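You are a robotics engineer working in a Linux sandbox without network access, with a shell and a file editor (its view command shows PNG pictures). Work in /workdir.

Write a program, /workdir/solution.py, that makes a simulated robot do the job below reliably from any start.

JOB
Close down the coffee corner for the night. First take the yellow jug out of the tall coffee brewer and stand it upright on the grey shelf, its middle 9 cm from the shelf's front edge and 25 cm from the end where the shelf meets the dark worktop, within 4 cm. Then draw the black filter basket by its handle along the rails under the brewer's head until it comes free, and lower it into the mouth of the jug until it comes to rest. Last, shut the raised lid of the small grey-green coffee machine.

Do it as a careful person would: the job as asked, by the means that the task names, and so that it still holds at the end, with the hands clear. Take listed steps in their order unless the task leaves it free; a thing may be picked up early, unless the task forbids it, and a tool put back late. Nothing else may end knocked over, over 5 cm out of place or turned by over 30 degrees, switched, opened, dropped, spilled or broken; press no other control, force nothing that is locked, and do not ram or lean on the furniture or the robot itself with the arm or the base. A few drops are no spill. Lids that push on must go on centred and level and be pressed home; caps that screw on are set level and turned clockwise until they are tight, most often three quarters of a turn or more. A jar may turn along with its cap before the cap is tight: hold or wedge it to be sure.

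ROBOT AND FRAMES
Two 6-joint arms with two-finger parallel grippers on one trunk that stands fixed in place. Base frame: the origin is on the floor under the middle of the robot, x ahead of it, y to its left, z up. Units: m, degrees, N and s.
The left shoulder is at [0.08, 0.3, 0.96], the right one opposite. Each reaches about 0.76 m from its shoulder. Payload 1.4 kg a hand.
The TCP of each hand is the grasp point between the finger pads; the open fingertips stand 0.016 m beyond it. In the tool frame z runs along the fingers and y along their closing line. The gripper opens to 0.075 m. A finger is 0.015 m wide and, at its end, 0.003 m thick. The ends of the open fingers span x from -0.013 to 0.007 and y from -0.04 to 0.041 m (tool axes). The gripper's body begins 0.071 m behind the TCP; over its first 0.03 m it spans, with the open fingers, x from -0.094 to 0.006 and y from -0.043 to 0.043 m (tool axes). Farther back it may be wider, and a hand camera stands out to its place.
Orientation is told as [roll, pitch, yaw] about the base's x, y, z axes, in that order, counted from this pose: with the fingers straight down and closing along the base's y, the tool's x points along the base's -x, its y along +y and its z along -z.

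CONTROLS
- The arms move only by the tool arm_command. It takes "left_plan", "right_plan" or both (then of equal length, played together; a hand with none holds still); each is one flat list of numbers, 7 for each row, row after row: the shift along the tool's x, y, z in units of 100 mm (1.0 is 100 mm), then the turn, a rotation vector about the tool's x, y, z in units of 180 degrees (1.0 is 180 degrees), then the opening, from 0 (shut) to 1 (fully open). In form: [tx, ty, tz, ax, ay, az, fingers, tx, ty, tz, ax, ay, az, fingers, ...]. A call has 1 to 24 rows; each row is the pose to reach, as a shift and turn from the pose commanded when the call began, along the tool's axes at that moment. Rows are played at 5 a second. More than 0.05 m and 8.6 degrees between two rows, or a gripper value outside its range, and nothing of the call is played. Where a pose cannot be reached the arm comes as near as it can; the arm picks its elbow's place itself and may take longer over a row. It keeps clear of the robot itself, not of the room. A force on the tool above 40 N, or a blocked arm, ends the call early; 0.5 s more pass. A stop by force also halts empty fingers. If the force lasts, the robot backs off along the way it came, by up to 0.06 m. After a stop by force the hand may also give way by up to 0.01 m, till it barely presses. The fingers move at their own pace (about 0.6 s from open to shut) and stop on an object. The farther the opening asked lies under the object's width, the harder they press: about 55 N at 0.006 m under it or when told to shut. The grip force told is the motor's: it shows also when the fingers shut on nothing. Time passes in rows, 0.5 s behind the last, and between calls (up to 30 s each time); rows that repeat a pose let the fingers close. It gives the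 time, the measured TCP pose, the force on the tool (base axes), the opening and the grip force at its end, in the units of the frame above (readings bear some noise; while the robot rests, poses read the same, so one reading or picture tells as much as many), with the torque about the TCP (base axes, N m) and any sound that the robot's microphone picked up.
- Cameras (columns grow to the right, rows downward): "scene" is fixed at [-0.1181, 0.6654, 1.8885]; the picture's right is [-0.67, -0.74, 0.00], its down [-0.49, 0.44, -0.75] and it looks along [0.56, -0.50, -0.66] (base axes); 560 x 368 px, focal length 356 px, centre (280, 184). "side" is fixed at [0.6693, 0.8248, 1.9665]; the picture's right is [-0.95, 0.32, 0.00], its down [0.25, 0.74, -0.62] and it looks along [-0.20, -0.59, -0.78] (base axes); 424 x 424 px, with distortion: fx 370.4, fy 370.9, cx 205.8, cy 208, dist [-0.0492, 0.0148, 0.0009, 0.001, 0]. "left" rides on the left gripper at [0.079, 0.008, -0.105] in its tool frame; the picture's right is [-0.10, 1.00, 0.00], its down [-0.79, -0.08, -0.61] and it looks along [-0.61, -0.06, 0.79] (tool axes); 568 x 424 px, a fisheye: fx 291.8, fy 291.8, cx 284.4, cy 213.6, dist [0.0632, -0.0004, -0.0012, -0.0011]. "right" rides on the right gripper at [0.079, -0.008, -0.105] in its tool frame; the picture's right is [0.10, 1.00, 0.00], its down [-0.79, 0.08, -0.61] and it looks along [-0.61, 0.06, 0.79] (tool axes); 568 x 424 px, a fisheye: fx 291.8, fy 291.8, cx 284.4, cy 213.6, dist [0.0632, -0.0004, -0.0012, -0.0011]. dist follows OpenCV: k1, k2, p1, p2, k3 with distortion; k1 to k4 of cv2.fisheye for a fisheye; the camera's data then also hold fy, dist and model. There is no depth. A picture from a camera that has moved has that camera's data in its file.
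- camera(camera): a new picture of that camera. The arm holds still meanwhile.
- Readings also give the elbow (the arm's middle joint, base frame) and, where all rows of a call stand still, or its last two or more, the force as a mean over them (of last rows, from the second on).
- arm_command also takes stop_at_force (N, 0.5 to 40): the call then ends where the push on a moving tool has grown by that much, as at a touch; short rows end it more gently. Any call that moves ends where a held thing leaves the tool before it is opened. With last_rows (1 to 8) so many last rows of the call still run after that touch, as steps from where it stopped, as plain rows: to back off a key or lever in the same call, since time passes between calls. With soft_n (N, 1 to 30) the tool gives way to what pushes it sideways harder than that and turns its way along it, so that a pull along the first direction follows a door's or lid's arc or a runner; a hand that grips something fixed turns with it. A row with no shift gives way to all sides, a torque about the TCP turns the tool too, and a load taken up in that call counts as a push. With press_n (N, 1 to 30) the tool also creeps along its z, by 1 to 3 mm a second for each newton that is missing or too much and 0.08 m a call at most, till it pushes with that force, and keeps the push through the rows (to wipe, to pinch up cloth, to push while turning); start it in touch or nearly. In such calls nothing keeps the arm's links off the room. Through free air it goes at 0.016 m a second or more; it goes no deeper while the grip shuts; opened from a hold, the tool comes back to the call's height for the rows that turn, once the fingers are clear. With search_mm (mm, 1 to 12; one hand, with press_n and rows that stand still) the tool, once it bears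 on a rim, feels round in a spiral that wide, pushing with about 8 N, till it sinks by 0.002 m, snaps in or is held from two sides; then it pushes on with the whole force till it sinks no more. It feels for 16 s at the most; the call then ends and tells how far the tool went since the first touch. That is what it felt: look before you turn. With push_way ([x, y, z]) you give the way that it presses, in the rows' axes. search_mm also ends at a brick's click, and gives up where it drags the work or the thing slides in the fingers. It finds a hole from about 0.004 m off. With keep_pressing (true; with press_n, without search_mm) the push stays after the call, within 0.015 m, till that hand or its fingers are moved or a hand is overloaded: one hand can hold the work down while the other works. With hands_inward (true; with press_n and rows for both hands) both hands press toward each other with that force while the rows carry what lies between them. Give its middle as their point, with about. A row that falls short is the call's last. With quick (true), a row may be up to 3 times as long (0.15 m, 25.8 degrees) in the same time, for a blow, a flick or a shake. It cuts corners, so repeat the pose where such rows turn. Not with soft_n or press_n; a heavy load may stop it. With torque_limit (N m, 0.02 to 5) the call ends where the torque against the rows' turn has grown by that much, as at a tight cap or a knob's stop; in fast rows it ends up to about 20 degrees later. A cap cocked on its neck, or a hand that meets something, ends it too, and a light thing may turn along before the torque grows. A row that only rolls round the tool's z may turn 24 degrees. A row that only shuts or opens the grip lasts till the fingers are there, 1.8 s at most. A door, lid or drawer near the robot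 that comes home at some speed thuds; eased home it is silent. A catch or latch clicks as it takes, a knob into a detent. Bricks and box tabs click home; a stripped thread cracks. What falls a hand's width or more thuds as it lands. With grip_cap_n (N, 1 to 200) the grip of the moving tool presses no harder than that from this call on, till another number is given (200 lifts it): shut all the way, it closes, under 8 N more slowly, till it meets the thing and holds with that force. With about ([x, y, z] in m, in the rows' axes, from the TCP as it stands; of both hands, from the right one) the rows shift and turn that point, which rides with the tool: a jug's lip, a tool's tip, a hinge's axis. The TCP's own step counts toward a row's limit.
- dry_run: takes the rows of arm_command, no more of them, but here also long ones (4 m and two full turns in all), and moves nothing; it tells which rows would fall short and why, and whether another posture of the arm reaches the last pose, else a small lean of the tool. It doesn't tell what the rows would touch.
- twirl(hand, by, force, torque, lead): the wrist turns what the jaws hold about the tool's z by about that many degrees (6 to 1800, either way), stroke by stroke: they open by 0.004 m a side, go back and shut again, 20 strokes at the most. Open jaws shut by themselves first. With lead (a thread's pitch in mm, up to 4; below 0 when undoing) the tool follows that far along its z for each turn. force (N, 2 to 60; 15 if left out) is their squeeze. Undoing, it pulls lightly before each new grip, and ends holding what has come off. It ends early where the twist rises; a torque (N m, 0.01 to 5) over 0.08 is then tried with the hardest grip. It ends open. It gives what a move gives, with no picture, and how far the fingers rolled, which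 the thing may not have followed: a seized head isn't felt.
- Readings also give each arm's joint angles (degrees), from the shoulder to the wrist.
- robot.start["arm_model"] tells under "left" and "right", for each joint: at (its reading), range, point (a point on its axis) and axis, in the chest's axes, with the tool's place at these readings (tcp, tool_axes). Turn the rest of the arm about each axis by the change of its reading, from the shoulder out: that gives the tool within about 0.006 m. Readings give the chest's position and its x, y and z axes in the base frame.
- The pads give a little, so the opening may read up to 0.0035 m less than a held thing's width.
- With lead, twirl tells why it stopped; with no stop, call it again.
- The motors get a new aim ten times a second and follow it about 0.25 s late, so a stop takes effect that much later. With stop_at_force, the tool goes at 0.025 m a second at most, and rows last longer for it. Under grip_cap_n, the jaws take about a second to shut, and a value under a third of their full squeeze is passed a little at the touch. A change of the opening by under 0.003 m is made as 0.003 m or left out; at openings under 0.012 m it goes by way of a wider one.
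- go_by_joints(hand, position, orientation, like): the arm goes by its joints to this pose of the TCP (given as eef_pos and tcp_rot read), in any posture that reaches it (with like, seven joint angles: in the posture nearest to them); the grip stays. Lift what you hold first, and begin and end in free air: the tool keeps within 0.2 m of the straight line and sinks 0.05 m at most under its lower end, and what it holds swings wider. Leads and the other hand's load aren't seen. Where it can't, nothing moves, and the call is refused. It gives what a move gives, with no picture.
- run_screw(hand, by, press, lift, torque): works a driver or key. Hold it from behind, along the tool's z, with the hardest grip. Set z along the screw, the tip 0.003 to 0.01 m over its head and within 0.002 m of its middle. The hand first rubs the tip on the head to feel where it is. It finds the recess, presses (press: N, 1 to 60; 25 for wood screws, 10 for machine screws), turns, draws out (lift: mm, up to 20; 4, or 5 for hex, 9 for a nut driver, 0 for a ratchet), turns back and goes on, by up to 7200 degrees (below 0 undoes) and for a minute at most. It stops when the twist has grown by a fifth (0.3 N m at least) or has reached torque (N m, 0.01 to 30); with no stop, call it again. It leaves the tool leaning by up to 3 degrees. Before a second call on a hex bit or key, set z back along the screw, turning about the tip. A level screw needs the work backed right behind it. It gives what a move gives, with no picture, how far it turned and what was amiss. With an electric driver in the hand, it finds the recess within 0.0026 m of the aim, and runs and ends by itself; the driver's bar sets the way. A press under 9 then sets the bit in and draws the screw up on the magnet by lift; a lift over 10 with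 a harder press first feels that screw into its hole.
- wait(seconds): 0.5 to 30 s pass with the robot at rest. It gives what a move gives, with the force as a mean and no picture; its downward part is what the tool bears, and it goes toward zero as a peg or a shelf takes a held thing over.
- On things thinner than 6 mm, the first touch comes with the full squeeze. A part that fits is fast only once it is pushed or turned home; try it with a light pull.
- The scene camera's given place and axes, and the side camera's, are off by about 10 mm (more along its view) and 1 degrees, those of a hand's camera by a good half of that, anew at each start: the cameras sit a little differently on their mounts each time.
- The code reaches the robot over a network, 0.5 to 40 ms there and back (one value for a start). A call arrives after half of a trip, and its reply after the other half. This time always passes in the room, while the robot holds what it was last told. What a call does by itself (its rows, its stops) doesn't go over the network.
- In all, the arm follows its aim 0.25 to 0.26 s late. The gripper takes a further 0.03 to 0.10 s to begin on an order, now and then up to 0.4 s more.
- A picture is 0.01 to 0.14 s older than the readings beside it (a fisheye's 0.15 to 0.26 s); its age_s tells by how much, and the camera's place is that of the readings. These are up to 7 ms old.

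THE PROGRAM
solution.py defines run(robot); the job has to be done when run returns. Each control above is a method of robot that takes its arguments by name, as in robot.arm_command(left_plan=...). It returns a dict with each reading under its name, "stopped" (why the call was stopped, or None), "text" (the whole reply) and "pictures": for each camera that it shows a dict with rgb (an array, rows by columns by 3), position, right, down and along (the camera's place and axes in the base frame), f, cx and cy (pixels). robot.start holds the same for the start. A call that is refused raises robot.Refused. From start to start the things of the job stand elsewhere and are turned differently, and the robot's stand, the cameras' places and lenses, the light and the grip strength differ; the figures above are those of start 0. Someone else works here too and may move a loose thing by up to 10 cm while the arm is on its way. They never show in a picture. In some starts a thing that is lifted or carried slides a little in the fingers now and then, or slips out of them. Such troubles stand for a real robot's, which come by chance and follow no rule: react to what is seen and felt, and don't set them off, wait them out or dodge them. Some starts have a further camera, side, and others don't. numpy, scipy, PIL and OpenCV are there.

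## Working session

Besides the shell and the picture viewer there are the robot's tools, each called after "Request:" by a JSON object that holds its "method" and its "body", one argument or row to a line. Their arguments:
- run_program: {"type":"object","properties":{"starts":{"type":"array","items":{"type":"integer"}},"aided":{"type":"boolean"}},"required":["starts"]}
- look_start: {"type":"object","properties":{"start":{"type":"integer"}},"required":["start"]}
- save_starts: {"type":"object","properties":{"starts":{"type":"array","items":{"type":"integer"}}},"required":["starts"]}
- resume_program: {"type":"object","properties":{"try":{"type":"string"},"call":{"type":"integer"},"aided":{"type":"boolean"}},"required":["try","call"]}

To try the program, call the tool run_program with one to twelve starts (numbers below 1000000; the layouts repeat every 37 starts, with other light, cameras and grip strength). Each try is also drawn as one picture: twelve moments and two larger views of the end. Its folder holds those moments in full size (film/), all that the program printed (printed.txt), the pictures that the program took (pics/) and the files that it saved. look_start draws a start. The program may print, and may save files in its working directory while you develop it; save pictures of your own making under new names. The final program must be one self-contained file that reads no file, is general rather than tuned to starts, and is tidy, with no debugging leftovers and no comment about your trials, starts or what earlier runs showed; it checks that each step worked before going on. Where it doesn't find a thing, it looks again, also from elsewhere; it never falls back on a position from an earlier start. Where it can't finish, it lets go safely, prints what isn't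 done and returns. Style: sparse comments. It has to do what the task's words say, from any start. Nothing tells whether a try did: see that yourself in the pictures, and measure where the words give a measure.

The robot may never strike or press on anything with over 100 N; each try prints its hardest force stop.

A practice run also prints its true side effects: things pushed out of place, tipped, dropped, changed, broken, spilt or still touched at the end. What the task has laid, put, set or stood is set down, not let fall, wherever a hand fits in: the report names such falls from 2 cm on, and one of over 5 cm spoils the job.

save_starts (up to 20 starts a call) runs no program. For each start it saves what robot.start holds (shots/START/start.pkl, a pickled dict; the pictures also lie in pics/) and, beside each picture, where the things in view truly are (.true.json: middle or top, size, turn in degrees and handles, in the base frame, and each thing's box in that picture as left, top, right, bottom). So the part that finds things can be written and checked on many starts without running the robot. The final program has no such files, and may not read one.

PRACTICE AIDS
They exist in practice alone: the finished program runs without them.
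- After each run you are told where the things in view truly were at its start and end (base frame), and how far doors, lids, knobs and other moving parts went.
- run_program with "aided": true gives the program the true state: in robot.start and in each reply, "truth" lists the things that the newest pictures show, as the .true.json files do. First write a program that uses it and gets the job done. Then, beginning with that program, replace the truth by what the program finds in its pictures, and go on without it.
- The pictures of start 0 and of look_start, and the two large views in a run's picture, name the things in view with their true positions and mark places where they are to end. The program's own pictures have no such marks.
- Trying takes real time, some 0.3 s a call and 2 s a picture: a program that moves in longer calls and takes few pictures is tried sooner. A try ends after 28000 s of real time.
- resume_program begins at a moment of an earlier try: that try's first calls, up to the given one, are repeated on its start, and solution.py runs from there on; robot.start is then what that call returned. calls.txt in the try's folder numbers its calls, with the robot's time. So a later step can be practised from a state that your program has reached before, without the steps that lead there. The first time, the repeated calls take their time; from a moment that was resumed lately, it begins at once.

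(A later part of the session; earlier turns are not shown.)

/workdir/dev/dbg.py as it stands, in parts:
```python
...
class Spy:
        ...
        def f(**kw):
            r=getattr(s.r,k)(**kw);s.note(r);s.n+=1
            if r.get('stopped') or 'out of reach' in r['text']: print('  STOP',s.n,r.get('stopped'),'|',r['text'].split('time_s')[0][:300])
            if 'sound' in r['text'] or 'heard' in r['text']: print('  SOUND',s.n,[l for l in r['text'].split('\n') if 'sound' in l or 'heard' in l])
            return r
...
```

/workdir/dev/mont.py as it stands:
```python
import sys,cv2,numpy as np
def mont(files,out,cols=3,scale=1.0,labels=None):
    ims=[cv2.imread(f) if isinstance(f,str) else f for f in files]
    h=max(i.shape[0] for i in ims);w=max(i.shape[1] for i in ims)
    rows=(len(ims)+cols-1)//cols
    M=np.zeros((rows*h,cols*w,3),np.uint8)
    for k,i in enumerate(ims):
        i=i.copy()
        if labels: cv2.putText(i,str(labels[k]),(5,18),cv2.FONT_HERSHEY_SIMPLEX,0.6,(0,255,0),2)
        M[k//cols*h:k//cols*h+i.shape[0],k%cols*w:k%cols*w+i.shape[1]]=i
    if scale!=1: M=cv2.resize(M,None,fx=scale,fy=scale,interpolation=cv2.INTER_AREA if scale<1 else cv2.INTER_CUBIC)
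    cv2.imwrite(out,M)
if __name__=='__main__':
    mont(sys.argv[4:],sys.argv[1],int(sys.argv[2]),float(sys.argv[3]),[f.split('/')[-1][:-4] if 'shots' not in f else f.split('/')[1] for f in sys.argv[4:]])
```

Request:
{"method": "run_program", "body": {
  "starts": [26,9,12],
  "aided": true
}}

```text
start 26: the program ran to its end; ended at 54 s after 33 calls; force stops 0; side effects: none; picture: runs/007_start26/film.png
truly, at the start (base frame, m): yellow coffee jug middle [0.54, -0.173, 1.023], turned 5.0 degrees; coffee shelf top [0.55, 0.25, 0.9], turned -90.0 degrees; mesh filter basket middle [0.524, -0.185, 1.273], turned -90.0 degrees; coffee pad machine lid middle [0.637, 0.032, 1.251], turned to 60.0 degrees (shut 0.0, open 95.0); filter coffee brewer cord middle [0.525, -0.303, 0.922]; filter coffee brewer plug middle [0.51, -0.325, 1.0], turned -180.0 degrees; steel airpot middle [0.684, 0.216, 1.052], turned -152.0 degrees; coffee pad machine brew button middle [0.516, 0.032, 1.1], slid to -0.0 (shut 0.0, open 0.004); coffee pad machine middle [0.647, 0.032, 1.035], turned -90.0 degrees; kitchen roll middle [0.765, 0.35, 1.027], turned -90.0 degrees
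truly, at the end (base frame, m): yellow coffee jug middle [0.538, -0.166, 1.023], turned 19.0 degrees; coffee shelf top [0.55, 0.25, 0.9], turned -90.0 degrees; mesh filter basket middle [0.524, -0.185, 1.273], turned -90.0 degrees; coffee pad machine lid middle [0.637, 0.032, 1.251], turned to 60.0 degrees (shut 0.0, open 95.0); coffee pad machine brew button middle [0.516, 0.032, 1.1], slid to -0.0 (shut 0.0, open 0.004); coffee pad machine middle [0.647, 0.032, 1.035], turned -90.0 degrees; filter coffee brewer plug middle [0.51, -0.325, 1.0], turned -180.0 degrees; filter coffee brewer cord middle [0.525, -0.303, 0.922]; pad machine water tank middle [0.742, 0.032, 1.038], turned -90.0 degrees; filter coffee brewer brew button middle [0.464, -0.247, 1.392], slid to -0.0 (shut 0.0, open 0.004); coffee pad machine plug middle [0.831, -0.042, 1.02], turned -90.0 degrees; filter coffee brewer tank lid middle [0.594, -0.185, 1.453], turned to -0.0 degrees (shut 0.0, open 100.0); coffee pad machine cord middle [0.803, -0.042, 0.931]; steel airpot middle [0.684, 0.216, 1.052], turned -152.0 degrees; steel airpot lid middle [0.715, 0.213, 1.23], turned to -0.0 degrees (shut 0.0, open 105.0); steel airpot pump button middle [0.715, 0.213, 1.288], slid to -0.0 (shut 0.0, open 0.032)
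truly, parts that move: coffee pad machine lid turns from 0 (shut) to 95 (open) degrees: 60 at the start, 60 to 60 on the way, 60 at the end; coffee pad machine brew button slides from 0 (shut) to 4 (open) mm: -0 at the start, -0 to -0 on the way, -0 at the end; steel airpot lid turns from 0 (shut) to 105 (open) degrees: -0 at the start, -0 to -0 on the way, -0 at the end; steel airpot pump button slides from 0 (shut) to 32 (open) mm: -0 at the start, -0 to -0 on the way, -0 at the end; filter coffee brewer brew button slides from 0 (shut) to 4 (open) mm: -0 at the start, -0 to -0 on the way, -0 at the end; filter coffee brewer tank lid turns from 0 (shut) to 100 (open) degrees: -0 at the start, -0 to -0 on the way, -0 at the end
96  0.029] yaw 1.5 tilt 0.1 toward 9 truth [ 0.074 -0.795  0.028] yaw 5.0 tilt 0
13 way right p [ 0.08  -0.728  0.24 ] az,dip [ 5.4 19.7] lag [ 0.2  2.4 -0.1] F [-1.9 -0.3 -2.6] tq [0.08, -0.08, -0.03] open 0.0401 0.1
14 settled right p [ 0.081 -0.73   0.239] az,dip [ 5.  20.2] lag [ 0.4  0.  -1.4] F [-3.1 -2.4 -3.4] tq [0.07, -0.1, -0.03] open 0.0401 0.1
15 way right p [ 0.083 -0.734  0.205] az,dip [ 4.7 21.2] lag [ 2.5  0.4 -5.4] F [0.3 2.  0.4] tq [-0.05, 0.11, -0.05] open 0.0401 0.1
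16 settled right p [ 0.081 -0.734  0.209] az,dip [ 5. 20.] lag [ 0.5  0.3 -1.3] F [2.3 1.3 0.8] tq [0.0, 0.1, -0.02] open 0.0401 0.2
open 0.9 [ 0.074 -0.796  0.03 ] yaw 1.4 tilt 0.2 toward -22 truth [ 0.074 -0.795  0.028] yaw 5.0 tilt 0 G [0.008 0.062 0.179]
18 shut right p [ 0.081 -0.735  0.21 ] az,dip [ 4.8 20. ] lag [ 0.4 -0.5 -0.7] F [2.09 1.2  1.11] tq [0.05, 0.3, 0.04] open 0.0108 55.2
shut 0.84 [ 0.075 -0.793  0.03 ] yaw 1.4 tilt 0.1 toward -142 truth [ 0.075 -0.794  0.028] yaw 6.0 tilt 0 G [0.008 0.058 0.18 ]
20 lift right p [ 0.076 -0.737  0.21 ] az,dip [ 4.5 22.3] lag [ -4.7  -3.  -15.4] F [-3.74 -2.05 -5.61] tq [0.15, -0.02, -0.08] open 0.0099 55.4
lift 0.93 [ 0.071 -0.797  0.03 ] yaw 2.8 tilt 0.7 toward 21 truth [ 0.073 -0.797  0.028] yaw 10.0 tilt 0 G [0.005 0.059 0.181]
22 lift right p [ 0.049 -0.733  0.213] az,dip [ 5.3 23.8] lag [ -1.9   1.4 -22.8] F [ 5.18  2.39 -0.85] tq [0.21, -0.01, 0.07] open 0.0086 55.5
lift2 0.95 [ 0.054 -0.793  0.031] yaw 5.8 tilt 0.2 toward 145 truth [ 0.056 -0.794  0.03 ] yaw 16.0 tilt 2 G [0.001 0.06  0.182]
24 shake right p [ 0.028 -0.734  0.219] az,dip [ 5.3 23.8] lag [ -2.1   0.6 -21.9] F [ 4.7   2.27 -0.36] tq [0.22, 0.04, 0.04] open 0.0086 55.6
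shake 0.96 [ 0.035 -0.794  0.037] yaw 6.0 tilt 0.4 toward 157 truth [ 0.036 -0.795  0.037] yaw 16.0 tilt 2 G [0.001 0.06  0.182]
wait 0.95 [ 0.036 -0.795  0.037] yaw 6.0 tilt 0.7 toward 159 truth [ 0.035 -0.795  0.036] yaw 16.0 tilt 2 G [0.001 0.06  0.182]
30 down right p [ 0.057 -0.735  0.215] az,dip [ 5.1 20.3] lag [-3.7 -0.8  3.8] F [1.86 2.97 5.25] tq [-0.31, 0.61, -0.17] open 0.0086 54.7
down 0.94 [ 0.075 -0.795  0.034] yaw 5.6 tilt 4.4 toward -179 truth [ 0.069 -0.794  0.035] yaw 16.0 tilt 6 G [0.001 0.06  0.181]
32 open right p [ 0.058 -0.734  0.215] az,dip [ 5.3 19.6] lag [-2.3  0.1  4. ] F [2.03 2.12 2.69] tq [-0.08, 0.09, -0.01] open 0.0395 0.1
opened 0.6 [ 0.087 -0.793  0.035] yaw 9.5 tilt 3.9 toward -168 truth [ 0.073 -0.794  0.028] yaw 19.0 tilt 0 G [-0.006  0.063  0.18 ]

start 9: the program ran to its end; ended at 52 s after 31 calls; force stops 0; side effects: none; picture: runs/007_start9/film.png
truly, at the start (base frame, m): yellow coffee jug middle [0.562, -0.248, 1.023], turned 91.0 degrees; coffee shelf top [0.55, 0.2, 0.9], turned -90.0 degrees; mesh filter basket middle [0.524, -0.235, 1.273], turned -90.0 degrees; coffee pad machine lid middle [0.637, -0.018, 1.251], turned to 60.0 degrees (shut 0.0, open 95.0); filter coffee brewer cord middle [0.525, -0.353, 0.922]; filter coffee brewer plug middle [0.51, -0.375, 1.0], turned -180.0 degrees; steel airpot middle [0.684, 0.166, 1.052], turned -152.0 degrees; kitchen roll middle [0.765, 0.3, 1.027], turned -90.0 degrees; coffee pad machine brew button middle [0.516, -0.018, 1.1], slid to -0.0 (shut 0.0, open 0.004); coffee pad machine middle [0.647, -0.018, 1.035], turned -90.0 degrees
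truly, at the end (base frame, m): yellow coffee jug middle [0.545, -0.243, 1.023], turned 88.0 degrees; coffee shelf top [0.55, 0.2, 0.9], turned -90.0 degrees; mesh filter basket middle [0.524, -0.235, 1.273], turned -90.0 degrees; coffee pad machine lid middle [0.637, -0.018, 1.251], turned to 60.0 degrees (shut 0.0, open 95.0); coffee pad machine brew button middle [0.516, -0.018, 1.1], slid to -0.0 (shut 0.0, open 0.004); coffee pad machine middle [0.647, -0.018, 1.035], turned -90.0 degrees; filter coffee brewer plug middle [0.51, -0.375, 1.0], turned -180.0 degrees; filter coffee brewer cord middle [0.525, -0.353, 0.922]; pad machine water tank middle [0.742, -0.018, 1.038], turned -90.0 degrees; coffee pad machine plug middle [0.831, -0.092, 1.02], turned -90.0 degrees; coffee pad machine cord middle [0.803, -0.092, 0.931]; steel airpot middle [0.684, 0.166, 1.052], turned -152.0 degrees; filter coffee brewer brew button middle [0.464, -0.297, 1.392], slid to -0.0 (shut 0.0, open 0.004); filter coffee brewer tank lid middle [0.594, -0.235, 1.453], turned to -0.0 degrees (shut 0.0, open 100.0); steel airpot lid middle [0.715, 0.163, 1.23], turned to -0.0 degrees (shut 0.0, open 105.0); steel airpot pump button middle [0.715, 0.163, 1.288], slid to -0.0 (shut 0.0, open 0.032)
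truly, parts that move: coffee pad machine lid turns from 0 (shut) to 95 (open) degrees: 60 at the start, 60 to 60 on the way, 60 at the end; coffee pad machine brew button slides from 0 (shut) to 4 (open) mm: -0 at the start, -0 to -0 on the way, -0 at the end; steel airpot lid turns from 0 (shut) to 105 (open) degrees: -0 at the start, -0 to -0 on the way, -0 at the end; steel airpot pump button slides from 0 (shut) to 32 (open) mm: -0 at the start, -0 to -0 on the way, -0 at the end; filter coffee brewer brew button slides from 0 (shut) to 4 (open) mm: -0 at the start, -0 to -0 on the way, -0 at the end; filter coffee brewer tank lid turns from 0 (shut) to 100 (open) degrees: -0 at the start, -0 to -0 on the way, -0 at the end
15, 10)
11 pre right p [ 0.038 -0.71   0.173] az,dip [-14.9   9.6] lag [1.  0.4 2.8] F [-0.8  0.1  0.7] tq [-0.01, 0.07, -0.03] open 0.075 0.0
0.5756235180633265 shift [-5.6 -9.4 -4.5] turn [-1.7  0.8  1.1] 0.6868038724755104 [ 0.122 -0.845  0.029] yaw 91.1 tilt 0.1 toward 25 truth [ 0.122 -0.844  0.028] yaw 91.0 tilt 0
14 way right p [ 0.126 -0.736  0.152] az,dip [-10.8  10.2] lag [-0.4  0.5 -0.2] F [-3.5 -0.8 -0.4] tq [0.0, 0.03, -0.02] open 0.04 0.1
14 settled right p [ 0.126 -0.736  0.152] az,dip [-10.8  10.2] lag [-0.4  0.5 -0.2] F [-3.5 -0.8 -0.4] tq [0.0, 0.03, -0.02] open 0.04 0.1
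open 0.65 [ 0.122 -0.845  0.03 ] yaw 93.4 tilt 0.4 toward 63 truth [ 0.122 -0.844  0.028] yaw 91.0 tilt 0 G [ 0.107 -0.009  0.123]
16 shut right p [ 0.126 -0.736  0.154] az,dip [-10.8   9.9] lag [0.3 0.6 1. ] F [-3.4  -1.39 -0.04] tq [0.04, -0.04, -0.01] open 0.015 50.5
shut 0.72 [ 0.121 -0.842  0.03 ] yaw 93.6 tilt 1.2 toward 7 truth [ 0.123 -0.842  0.029] yaw 90.0 tilt 1 G [ 0.106 -0.009  0.124]
18 lift right p [ 0.126 -0.736  0.155] az,dip [-10.8  11. ] lag [  0.3   1.  -12.3] F [-3.47 -1.25 -4.13] tq [0.21, -0.13, -0.05] open 0.0149 50.9
lift 0.74 [ 0.119 -0.842  0.033] yaw 93.5 tilt 2.6 toward 9 truth [ 0.123 -0.842  0.03 ] yaw 90.0 tilt 2 G [ 0.105 -0.009  0.124]
20 lift right p [ 0.1   -0.734  0.157] az,dip [-10.2  12.5] lag [  4.4   3.  -20.1] F [ 4.95  1.36 -2.39] tq [0.25, -0.12, 0.1] open 0.0149 50.7
lift2 0.71 [ 0.093 -0.841  0.035] yaw 94.4 tilt 3.1 toward 9 truth [ 0.098 -0.842  0.032] yaw 91.0 tilt 4 G [ 0.106 -0.009  0.124]
22 shake right p [ 0.078 -0.734  0.16 ] az,dip [-10.3  13.2] lag [  2.5   2.7 -22.8] F [ 5.62  1.92 -1.99] tq [0.26, -0.02, 0.03] open 0.0149 51.1
shake 0.71 [ 0.07  -0.841  0.038] yaw 94.6 tilt 3.7 toward 10 truth [ 0.075 -0.842  0.034] yaw 91.0 tilt 4 G [ 0.106 -0.009  0.124]
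wait 0.72 [ 0.07  -0.841  0.037] yaw 94.7 tilt 3.7 toward 9 truth [ 0.075 -0.842  0.034] yaw 91.0 tilt 4 G [ 0.105 -0.009  0.124]
28 down right p [ 0.107 -0.734  0.155] az,dip [-10.2  10.2] lag [1.3 3.1 2.4] F [-0.9   0.8   1.64] tq [0.02, 0.01, -0.04] open 0.0149 51.2
down 0.76 [ 0.105 -0.839  0.031] yaw 94.3 tilt 0.8 toward -30 truth [ 0.105 -0.839  0.029] yaw 91.0 tilt 1 G [ 0.106 -0.009  0.124]
30 open right p [ 0.107 -0.732  0.155] az,dip [-10.   10.3] lag [1.  4.4 2.3] F [0.24 0.09 0.01] tq [0.01, 0.0, -0.02] open 0.0398 0.1
opened 0.63 [ 0.106 -0.838  0.03 ] yaw 92.7 tilt 0.5 toward 174 truth [ 0.104 -0.839  0.028] yaw 88.0 tilt 0 G [ 0.105 -0.007  0.125]

start 12: the program ran to its end; ended at 54 s after 32 calls; force stops 0; side effects: none; picture: runs/007_start12/film.png
truly, at the start (base frame, m): yellow coffee jug middle [0.541, -0.321, 1.023], turned -165.0 degrees; coffee shelf top [0.55, 0.1, 0.9], turned -90.0 degrees; mesh filter basket middle [0.524, -0.335, 1.273], turned -90.0 degrees; coffee pad machine lid middle [0.637, -0.118, 1.251], turned to 60.0 degrees (shut 0.0, open 95.0); filter coffee brewer cord middle [0.525, -0.453, 0.922]; filter coffee brewer plug middle [0.51, -0.475, 1.0], turned -180.0 degrees; coffee pad machine brew button middle [0.516, -0.118, 1.1], slid to -0.0 (shut 0.0, open 0.004); coffee pad machine middle [0.647, -0.118, 1.035], turned -90.0 degrees; kitchen roll middle [0.765, 0.2, 1.027], turned -90.0 degrees; coffee drawers top drawer middle [0.461, 0.679, 0.766], slid to 0.0 (shut 0.0, open 0.39); steel airpot middle [0.684, 0.066, 1.052], turned -152.0 degrees
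truly, at the end (base frame, m): yellow coffee jug middle [0.521, -0.322, 1.023], turned -163.0 degrees; coffee shelf top [0.55, 0.1, 0.9], turned -90.0 degrees; mesh filter basket middle [0.524, -0.335, 1.273], turned -90.0 degrees; coffee pad machine lid middle [0.637, -0.118, 1.251], turned to 60.0 degrees (shut 0.0, open 95.0); filter coffee brewer plug middle [0.51, -0.475, 1.0], turned -180.0 degrees; filter coffee brewer cord middle [0.525, -0.453, 0.922]; coffee pad machine brew button middle [0.516, -0.118, 1.1], slid to -0.0 (shut 0.0, open 0.004); coffee pad machine middle [0.647, -0.118, 1.035], turned -90.0 degrees; filter coffee brewer brew button middle [0.464, -0.397, 1.392], slid to -0.0 (shut 0.0, open 0.004); pad machine water tank middle [0.742, -0.118, 1.038], turned -90.0 degrees; coffee pad machine plug middle [0.831, -0.192, 1.02], turned -90.0 degrees; filter coffee brewer tank lid middle [0.594, -0.335, 1.453], turned to -0.0 degrees (shut 0.0, open 100.0)
truly, parts that move: coffee pad machine lid turns from 0 (shut) to 95 (open) degrees: 60 at the start, 60 to 60 on the way, 60 at the end; coffee pad machine brew button slides from 0 (shut) to 4 (open) mm: -0 at the start, -0 to -0 on the way, -0 at the end; coffee drawers top drawer slides from 0 (shut) to 390 (open) mm: 0 at the start, 0 to 0 on the way, 0 at the end; filter coffee brewer brew button slides from 0 (shut) to 4 (open) mm: -0 at the start, -0 to -0 on the way, -0 at the end; filter coffee brewer tank lid turns from 0 (shut) to 100 (open) degrees: -0 at the start, -0 to -0 on the way, -0 at the end
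0 pre right p [-0.068 -0.849  0.153] az,dip [19.8  0.1] lag [-0.3 -0.  -1.4] F [-2.3  1.  -0.1] tq [0.03, 0.03, 0.06] open 0.075 0.1
0.7145893444059243 shift [12.8 14.5 -0.2] turn [ 0.9 -0.3  2.6] 0.589669054174217 [ 0.127 -0.782  0.028] yaw -163.6 tilt 0.0 toward -33 truth [ 0.126 -0.784  0.028] yaw -165.0 tilt 0
13 way right p [ 0.027 -0.811  0.151] az,dip [18.5  0.2] lag [-0.9 -0.4 -2.3] F [-3.1 -0.4  0.5] tq [-0.01, 0.06, 0.03] open 0.04 0.1
15 settled right p [ 0.029 -0.811  0.155] az,dip [18.1 -0.2] lag [ 0.9 -0.4  1.4] F [ 0.2 -1.1 -1.1] tq [-0.02, 0.0, 0.04] open 0.04 0.1
open 0.57 [ 0.123 -0.782  0.028] yaw -164.3 tilt 1.8 toward 24 truth [ 0.126 -0.784  0.028] yaw -165.0 tilt 0 G [0.102 0.003 0.124]
17 shut right p [ 0.029 -0.811  0.155] az,dip [18.1 -0.2] lag [ 0.9 -0.1  1.4] F [-0.12 -0.88 -0.16] tq [0.04, -0.13, 0.04] open 0.0146 55.7
shut 0.74 [ 0.122 -0.783  0.029] yaw -163.2 tilt 2.3 toward 22 truth [ 0.126 -0.785  0.028] yaw -164.0 tilt 0 G [0.101 0.    0.122]
19 lift right p [ 0.029 -0.811  0.16 ] az,dip [18.2  1.2] lag [ 0.9 -0.3 -8.8] F [ 0.26 -1.06 -4.21] tq [-0.01, -0.11, 0.05] open 0.0146 55.9
lift 0.73 [ 0.119 -0.783  0.031] yaw -163.1 tilt 3.3 toward 11 truth [ 0.125 -0.785  0.031] yaw -164.0 tilt 2 G [0.101 0.    0.123]
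21 lift right p [ 0.    -0.81   0.164] az,dip [17.9  2.9] lag [  2.    0.3 -14.3] F [ 4.58 -0.12 -1.07] tq [-0.01, 0.04, -0.06] open 0.0146 56.5
lift2 0.64 [ 0.085 -0.781  0.034] yaw -165.9 tilt 5.8 toward -1 truth [ 0.095 -0.782  0.033] yaw -164.0 tilt 4 G [0.102 0.005 0.121]
23 shake right p [-0.021 -0.808  0.166] az,dip [18.1  3.7] lag [  0.4   2.5 -17.5] F [ 4.42 -0.17 -1.58] tq [-0.04, 0.13, -0.09] open 0.0146 56.1
shake 0.67 [ 0.062 -0.778  0.036] yaw -165.8 tilt 6.8 toward -4 truth [ 0.073 -0.779  0.034] yaw -164.0 tilt 4 G [0.102 0.005 0.12 ]
wait 0.66 [ 0.062 -0.778  0.036] yaw -165.8 tilt 6.9 toward -3 truth [ 0.073 -0.78   0.034] yaw -164.0 tilt 4 G [0.102 0.005 0.119]
29 down right p [ 0.01  -0.811  0.155] az,dip [18.4  0.4] lag [ 1.6 -0.4  1.8] F [-1.04 -0.59  2.15] tq [0.04, 0.03, 0.02] open 0.0146 56.2
down 0.63 [ 0.101 -0.783  0.031] yaw -165.5 tilt 3.0 toward 19 truth [ 0.106 -0.783  0.028] yaw -163.0 tilt 0 G [0.102 0.005 0.119]
31 open right p [ 0.01  -0.811  0.157] az,dip [18.5  0.1] lag [ 1.9 -0.2  3.1] F [-1.04 -0.3   1.91] tq [0.06, 0.09, 0.09] open 0.0396 0.1
opened 0.56 [ 0.101 -0.783  0.029] yaw -165.4 tilt 2.9 toward 18 truth [ 0.106 -0.784  0.028] yaw -163.0 tilt 0 G [0.102 0.005 0.122]
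```

```bash
cd /workdir; cat > dev/mm.py <<'E'
import sys,glob,cv2
sys.path.insert(0,'/workdir/dev')
from mont import mont
cols,sc=int(sys.argv[1]),float(sys.argv[2]);fs=[f for p in sys.argv[3:] for f in sorted(glob.glob('/workdir/runs/'+p))]
ims=[cv2.imread(f) for f in fs]
ims=[i[::-1,::-1] if '/pics/' in f and ('left' in f or 'right' in f) else i for i,f in zip(ims,fs)]
w=max(i.shape[1] for i in ims);ims=[cv2.resize(i,None,fx=w/i.shape[1],fy=w/i.shape[1]) for i in ims]
mont(ims,'/workdir/dev/m.png',cols,sc,[f.split('/')[3][4:]+' '+f.split('/')[-1][:-4] for f in fs])
E
python3 dev/mm.py 3 0.5 '007_start26/*_pre.jpg' '007_start26/*shut.jpg' '007_start26/*wait.jpg' '007_start9/*_pre.jpg' '007_start9/*shut.jpg' '007_start9/*wait.jpg' '007_start12/*_pre.jpg' '007_start12/*shut.jpg' '007_start12/*wait.jpg'; head -12 runs/007_start26/printed.txt; head -9 runs/007_start9/printed.txt; head -9 runs/007_start12/printed.txt
```

```text
origin 0.5523748492366378 [0.427 0.601 0.9  ] [0.44 0.62 0.9 ]
left 0.7324541586166596 shift [-16.  -18.9  -4.7] turn [ 2.   1.2 -1.5]
right 0.6745305463675006 shift [-15.1 -20.1  -9.6] turn [-1.   3.6  1.4]
0.6116700868349594 shift [-12.5 -18.4 -11.6] turn [-0.8  3.5  1.5]
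0.83321434 [ 0.062 -0.797  0.028] 0.7482329939777177 [ 0.074 -0.795  0.028] yaw 0.0 tilt 0.0 toward -63 truth [ 0.074 -0.795  0.028] yaw 5.0 tilt 0
0.7159829165985526 shift [-11.6 -26.4 -10.7] turn [-2.9  3.8  1.4]
0.83333343 [ 0.062 -0.797  0.028] 0.7372717582437274 [ 0.073 -0.795  0.029] yaw -0.0 tilt 0.0 toward -111 truth [ 0.074 -0.795  0.028] yaw 5.0 tilt 0
0.0 [-177  -27  -24  -21  -18  -15  -12   -9   -6   -3    0    3    6    9   12   15   18   21   24   27   30   33]
0.029539483846467957 (1, 5)
10 pre right p [-0.021 -0.738  0.241] az,dip [ 5.  19.9] lag [-0.5  0.1  1.5] F [-1.4  0.6  1.2] tq [-0.04, 0.06, -0.04] open 0.075 0.2
0.7480801913195292 shift [ -7.1 -21.8 -15.9] turn [-3.8  3.   1.5] 0.8037037718001759 [ 0.074 -0.796  0.029] yaw 1.5 tilt 0.1 toward 9 truth [ 0.074 -0.795  0.028] yaw 5.0 tilt 0
13 way right p [ 0.08  -0.728  0.24 ] az,dip [ 5.4 19.7] lag [ 0.2  2.4 -0.1] F [-1.9 -0.3 -2.6] tq [0.08, -0.08, -0.03] open 0.0401 0.1
origin 0.5977786268079467 [0.435 0.561 0.9  ] [0.44 0.57 0.9 ]
left 0.7368914953318481 shift [ -9.3 -12.8   2.9] turn [-2.2 -1.5  0.1]
right 0.710912394109958 shift [-7.4 -9.9 -3.2] turn [0.  0.6 1.1]
0.655615393181472 shift [-5.5 -8.9 -2.4] turn [0.3 0.4 1.3]
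0.778773 [ 0.14  -0.833  0.028] 0.7462385240366425 [ 0.123 -0.843  0.028] yaw 0.0 tilt 0.0 toward -22 truth [ 0.122 -0.844  0.028] yaw 91.0 tilt 0
0.7090379507130808 shift [ -8.6 -10.7  -3.6] turn [-0.6  0.8  1.4]
0.9064098 [ 0.128 -0.845  0.028] 0.7640717673399599 [ 0.121 -0.843  0.029] yaw 0.0 tilt 0.0 toward -129 truth [ 0.122 -0.844  0.028] yaw 91.0 tilt 0
28.0 [87 90 93 96]
0.018674237724936076 (-15, 10)
origin 0.5911999085760375 [0.462 0.484 0.9  ] [0.44 0.47 0.9 ]
left 0.7086499017595023 shift [16.  10.6  5.7] turn [-2.1 -2.8  0. ]
right 0.7127843302099175 shift [17.1 14.2 -0.1] turn [3.5 0.1 0.5]
0.6375001210217377 shift [19.2 13.5  3.9] turn [ 3.  -1.4  0.6]
0.743323 [ 0.134 -0.779  0.028] 0.6577699526926495 [ 0.126 -0.783  0.028] yaw 0.0 tilt 0.1 toward -37 truth [ 0.126 -0.784  0.028] yaw -165.0 tilt 0
0.686832824724719 shift [17.8 14.3 -2.9] turn [ 3.3 -0.4  1. ]
0.77634925 [ 0.092 -0.785  0.028] 0.6318937712893149 [ 0.124 -0.783  0.029] yaw -0.0 tilt 0.1 toward -139 truth [ 0.126 -0.784  0.028] yaw -165.0 tilt 0
8.544561 [-165 -162 -159]
0.03159921259700071 (20, 0)
```

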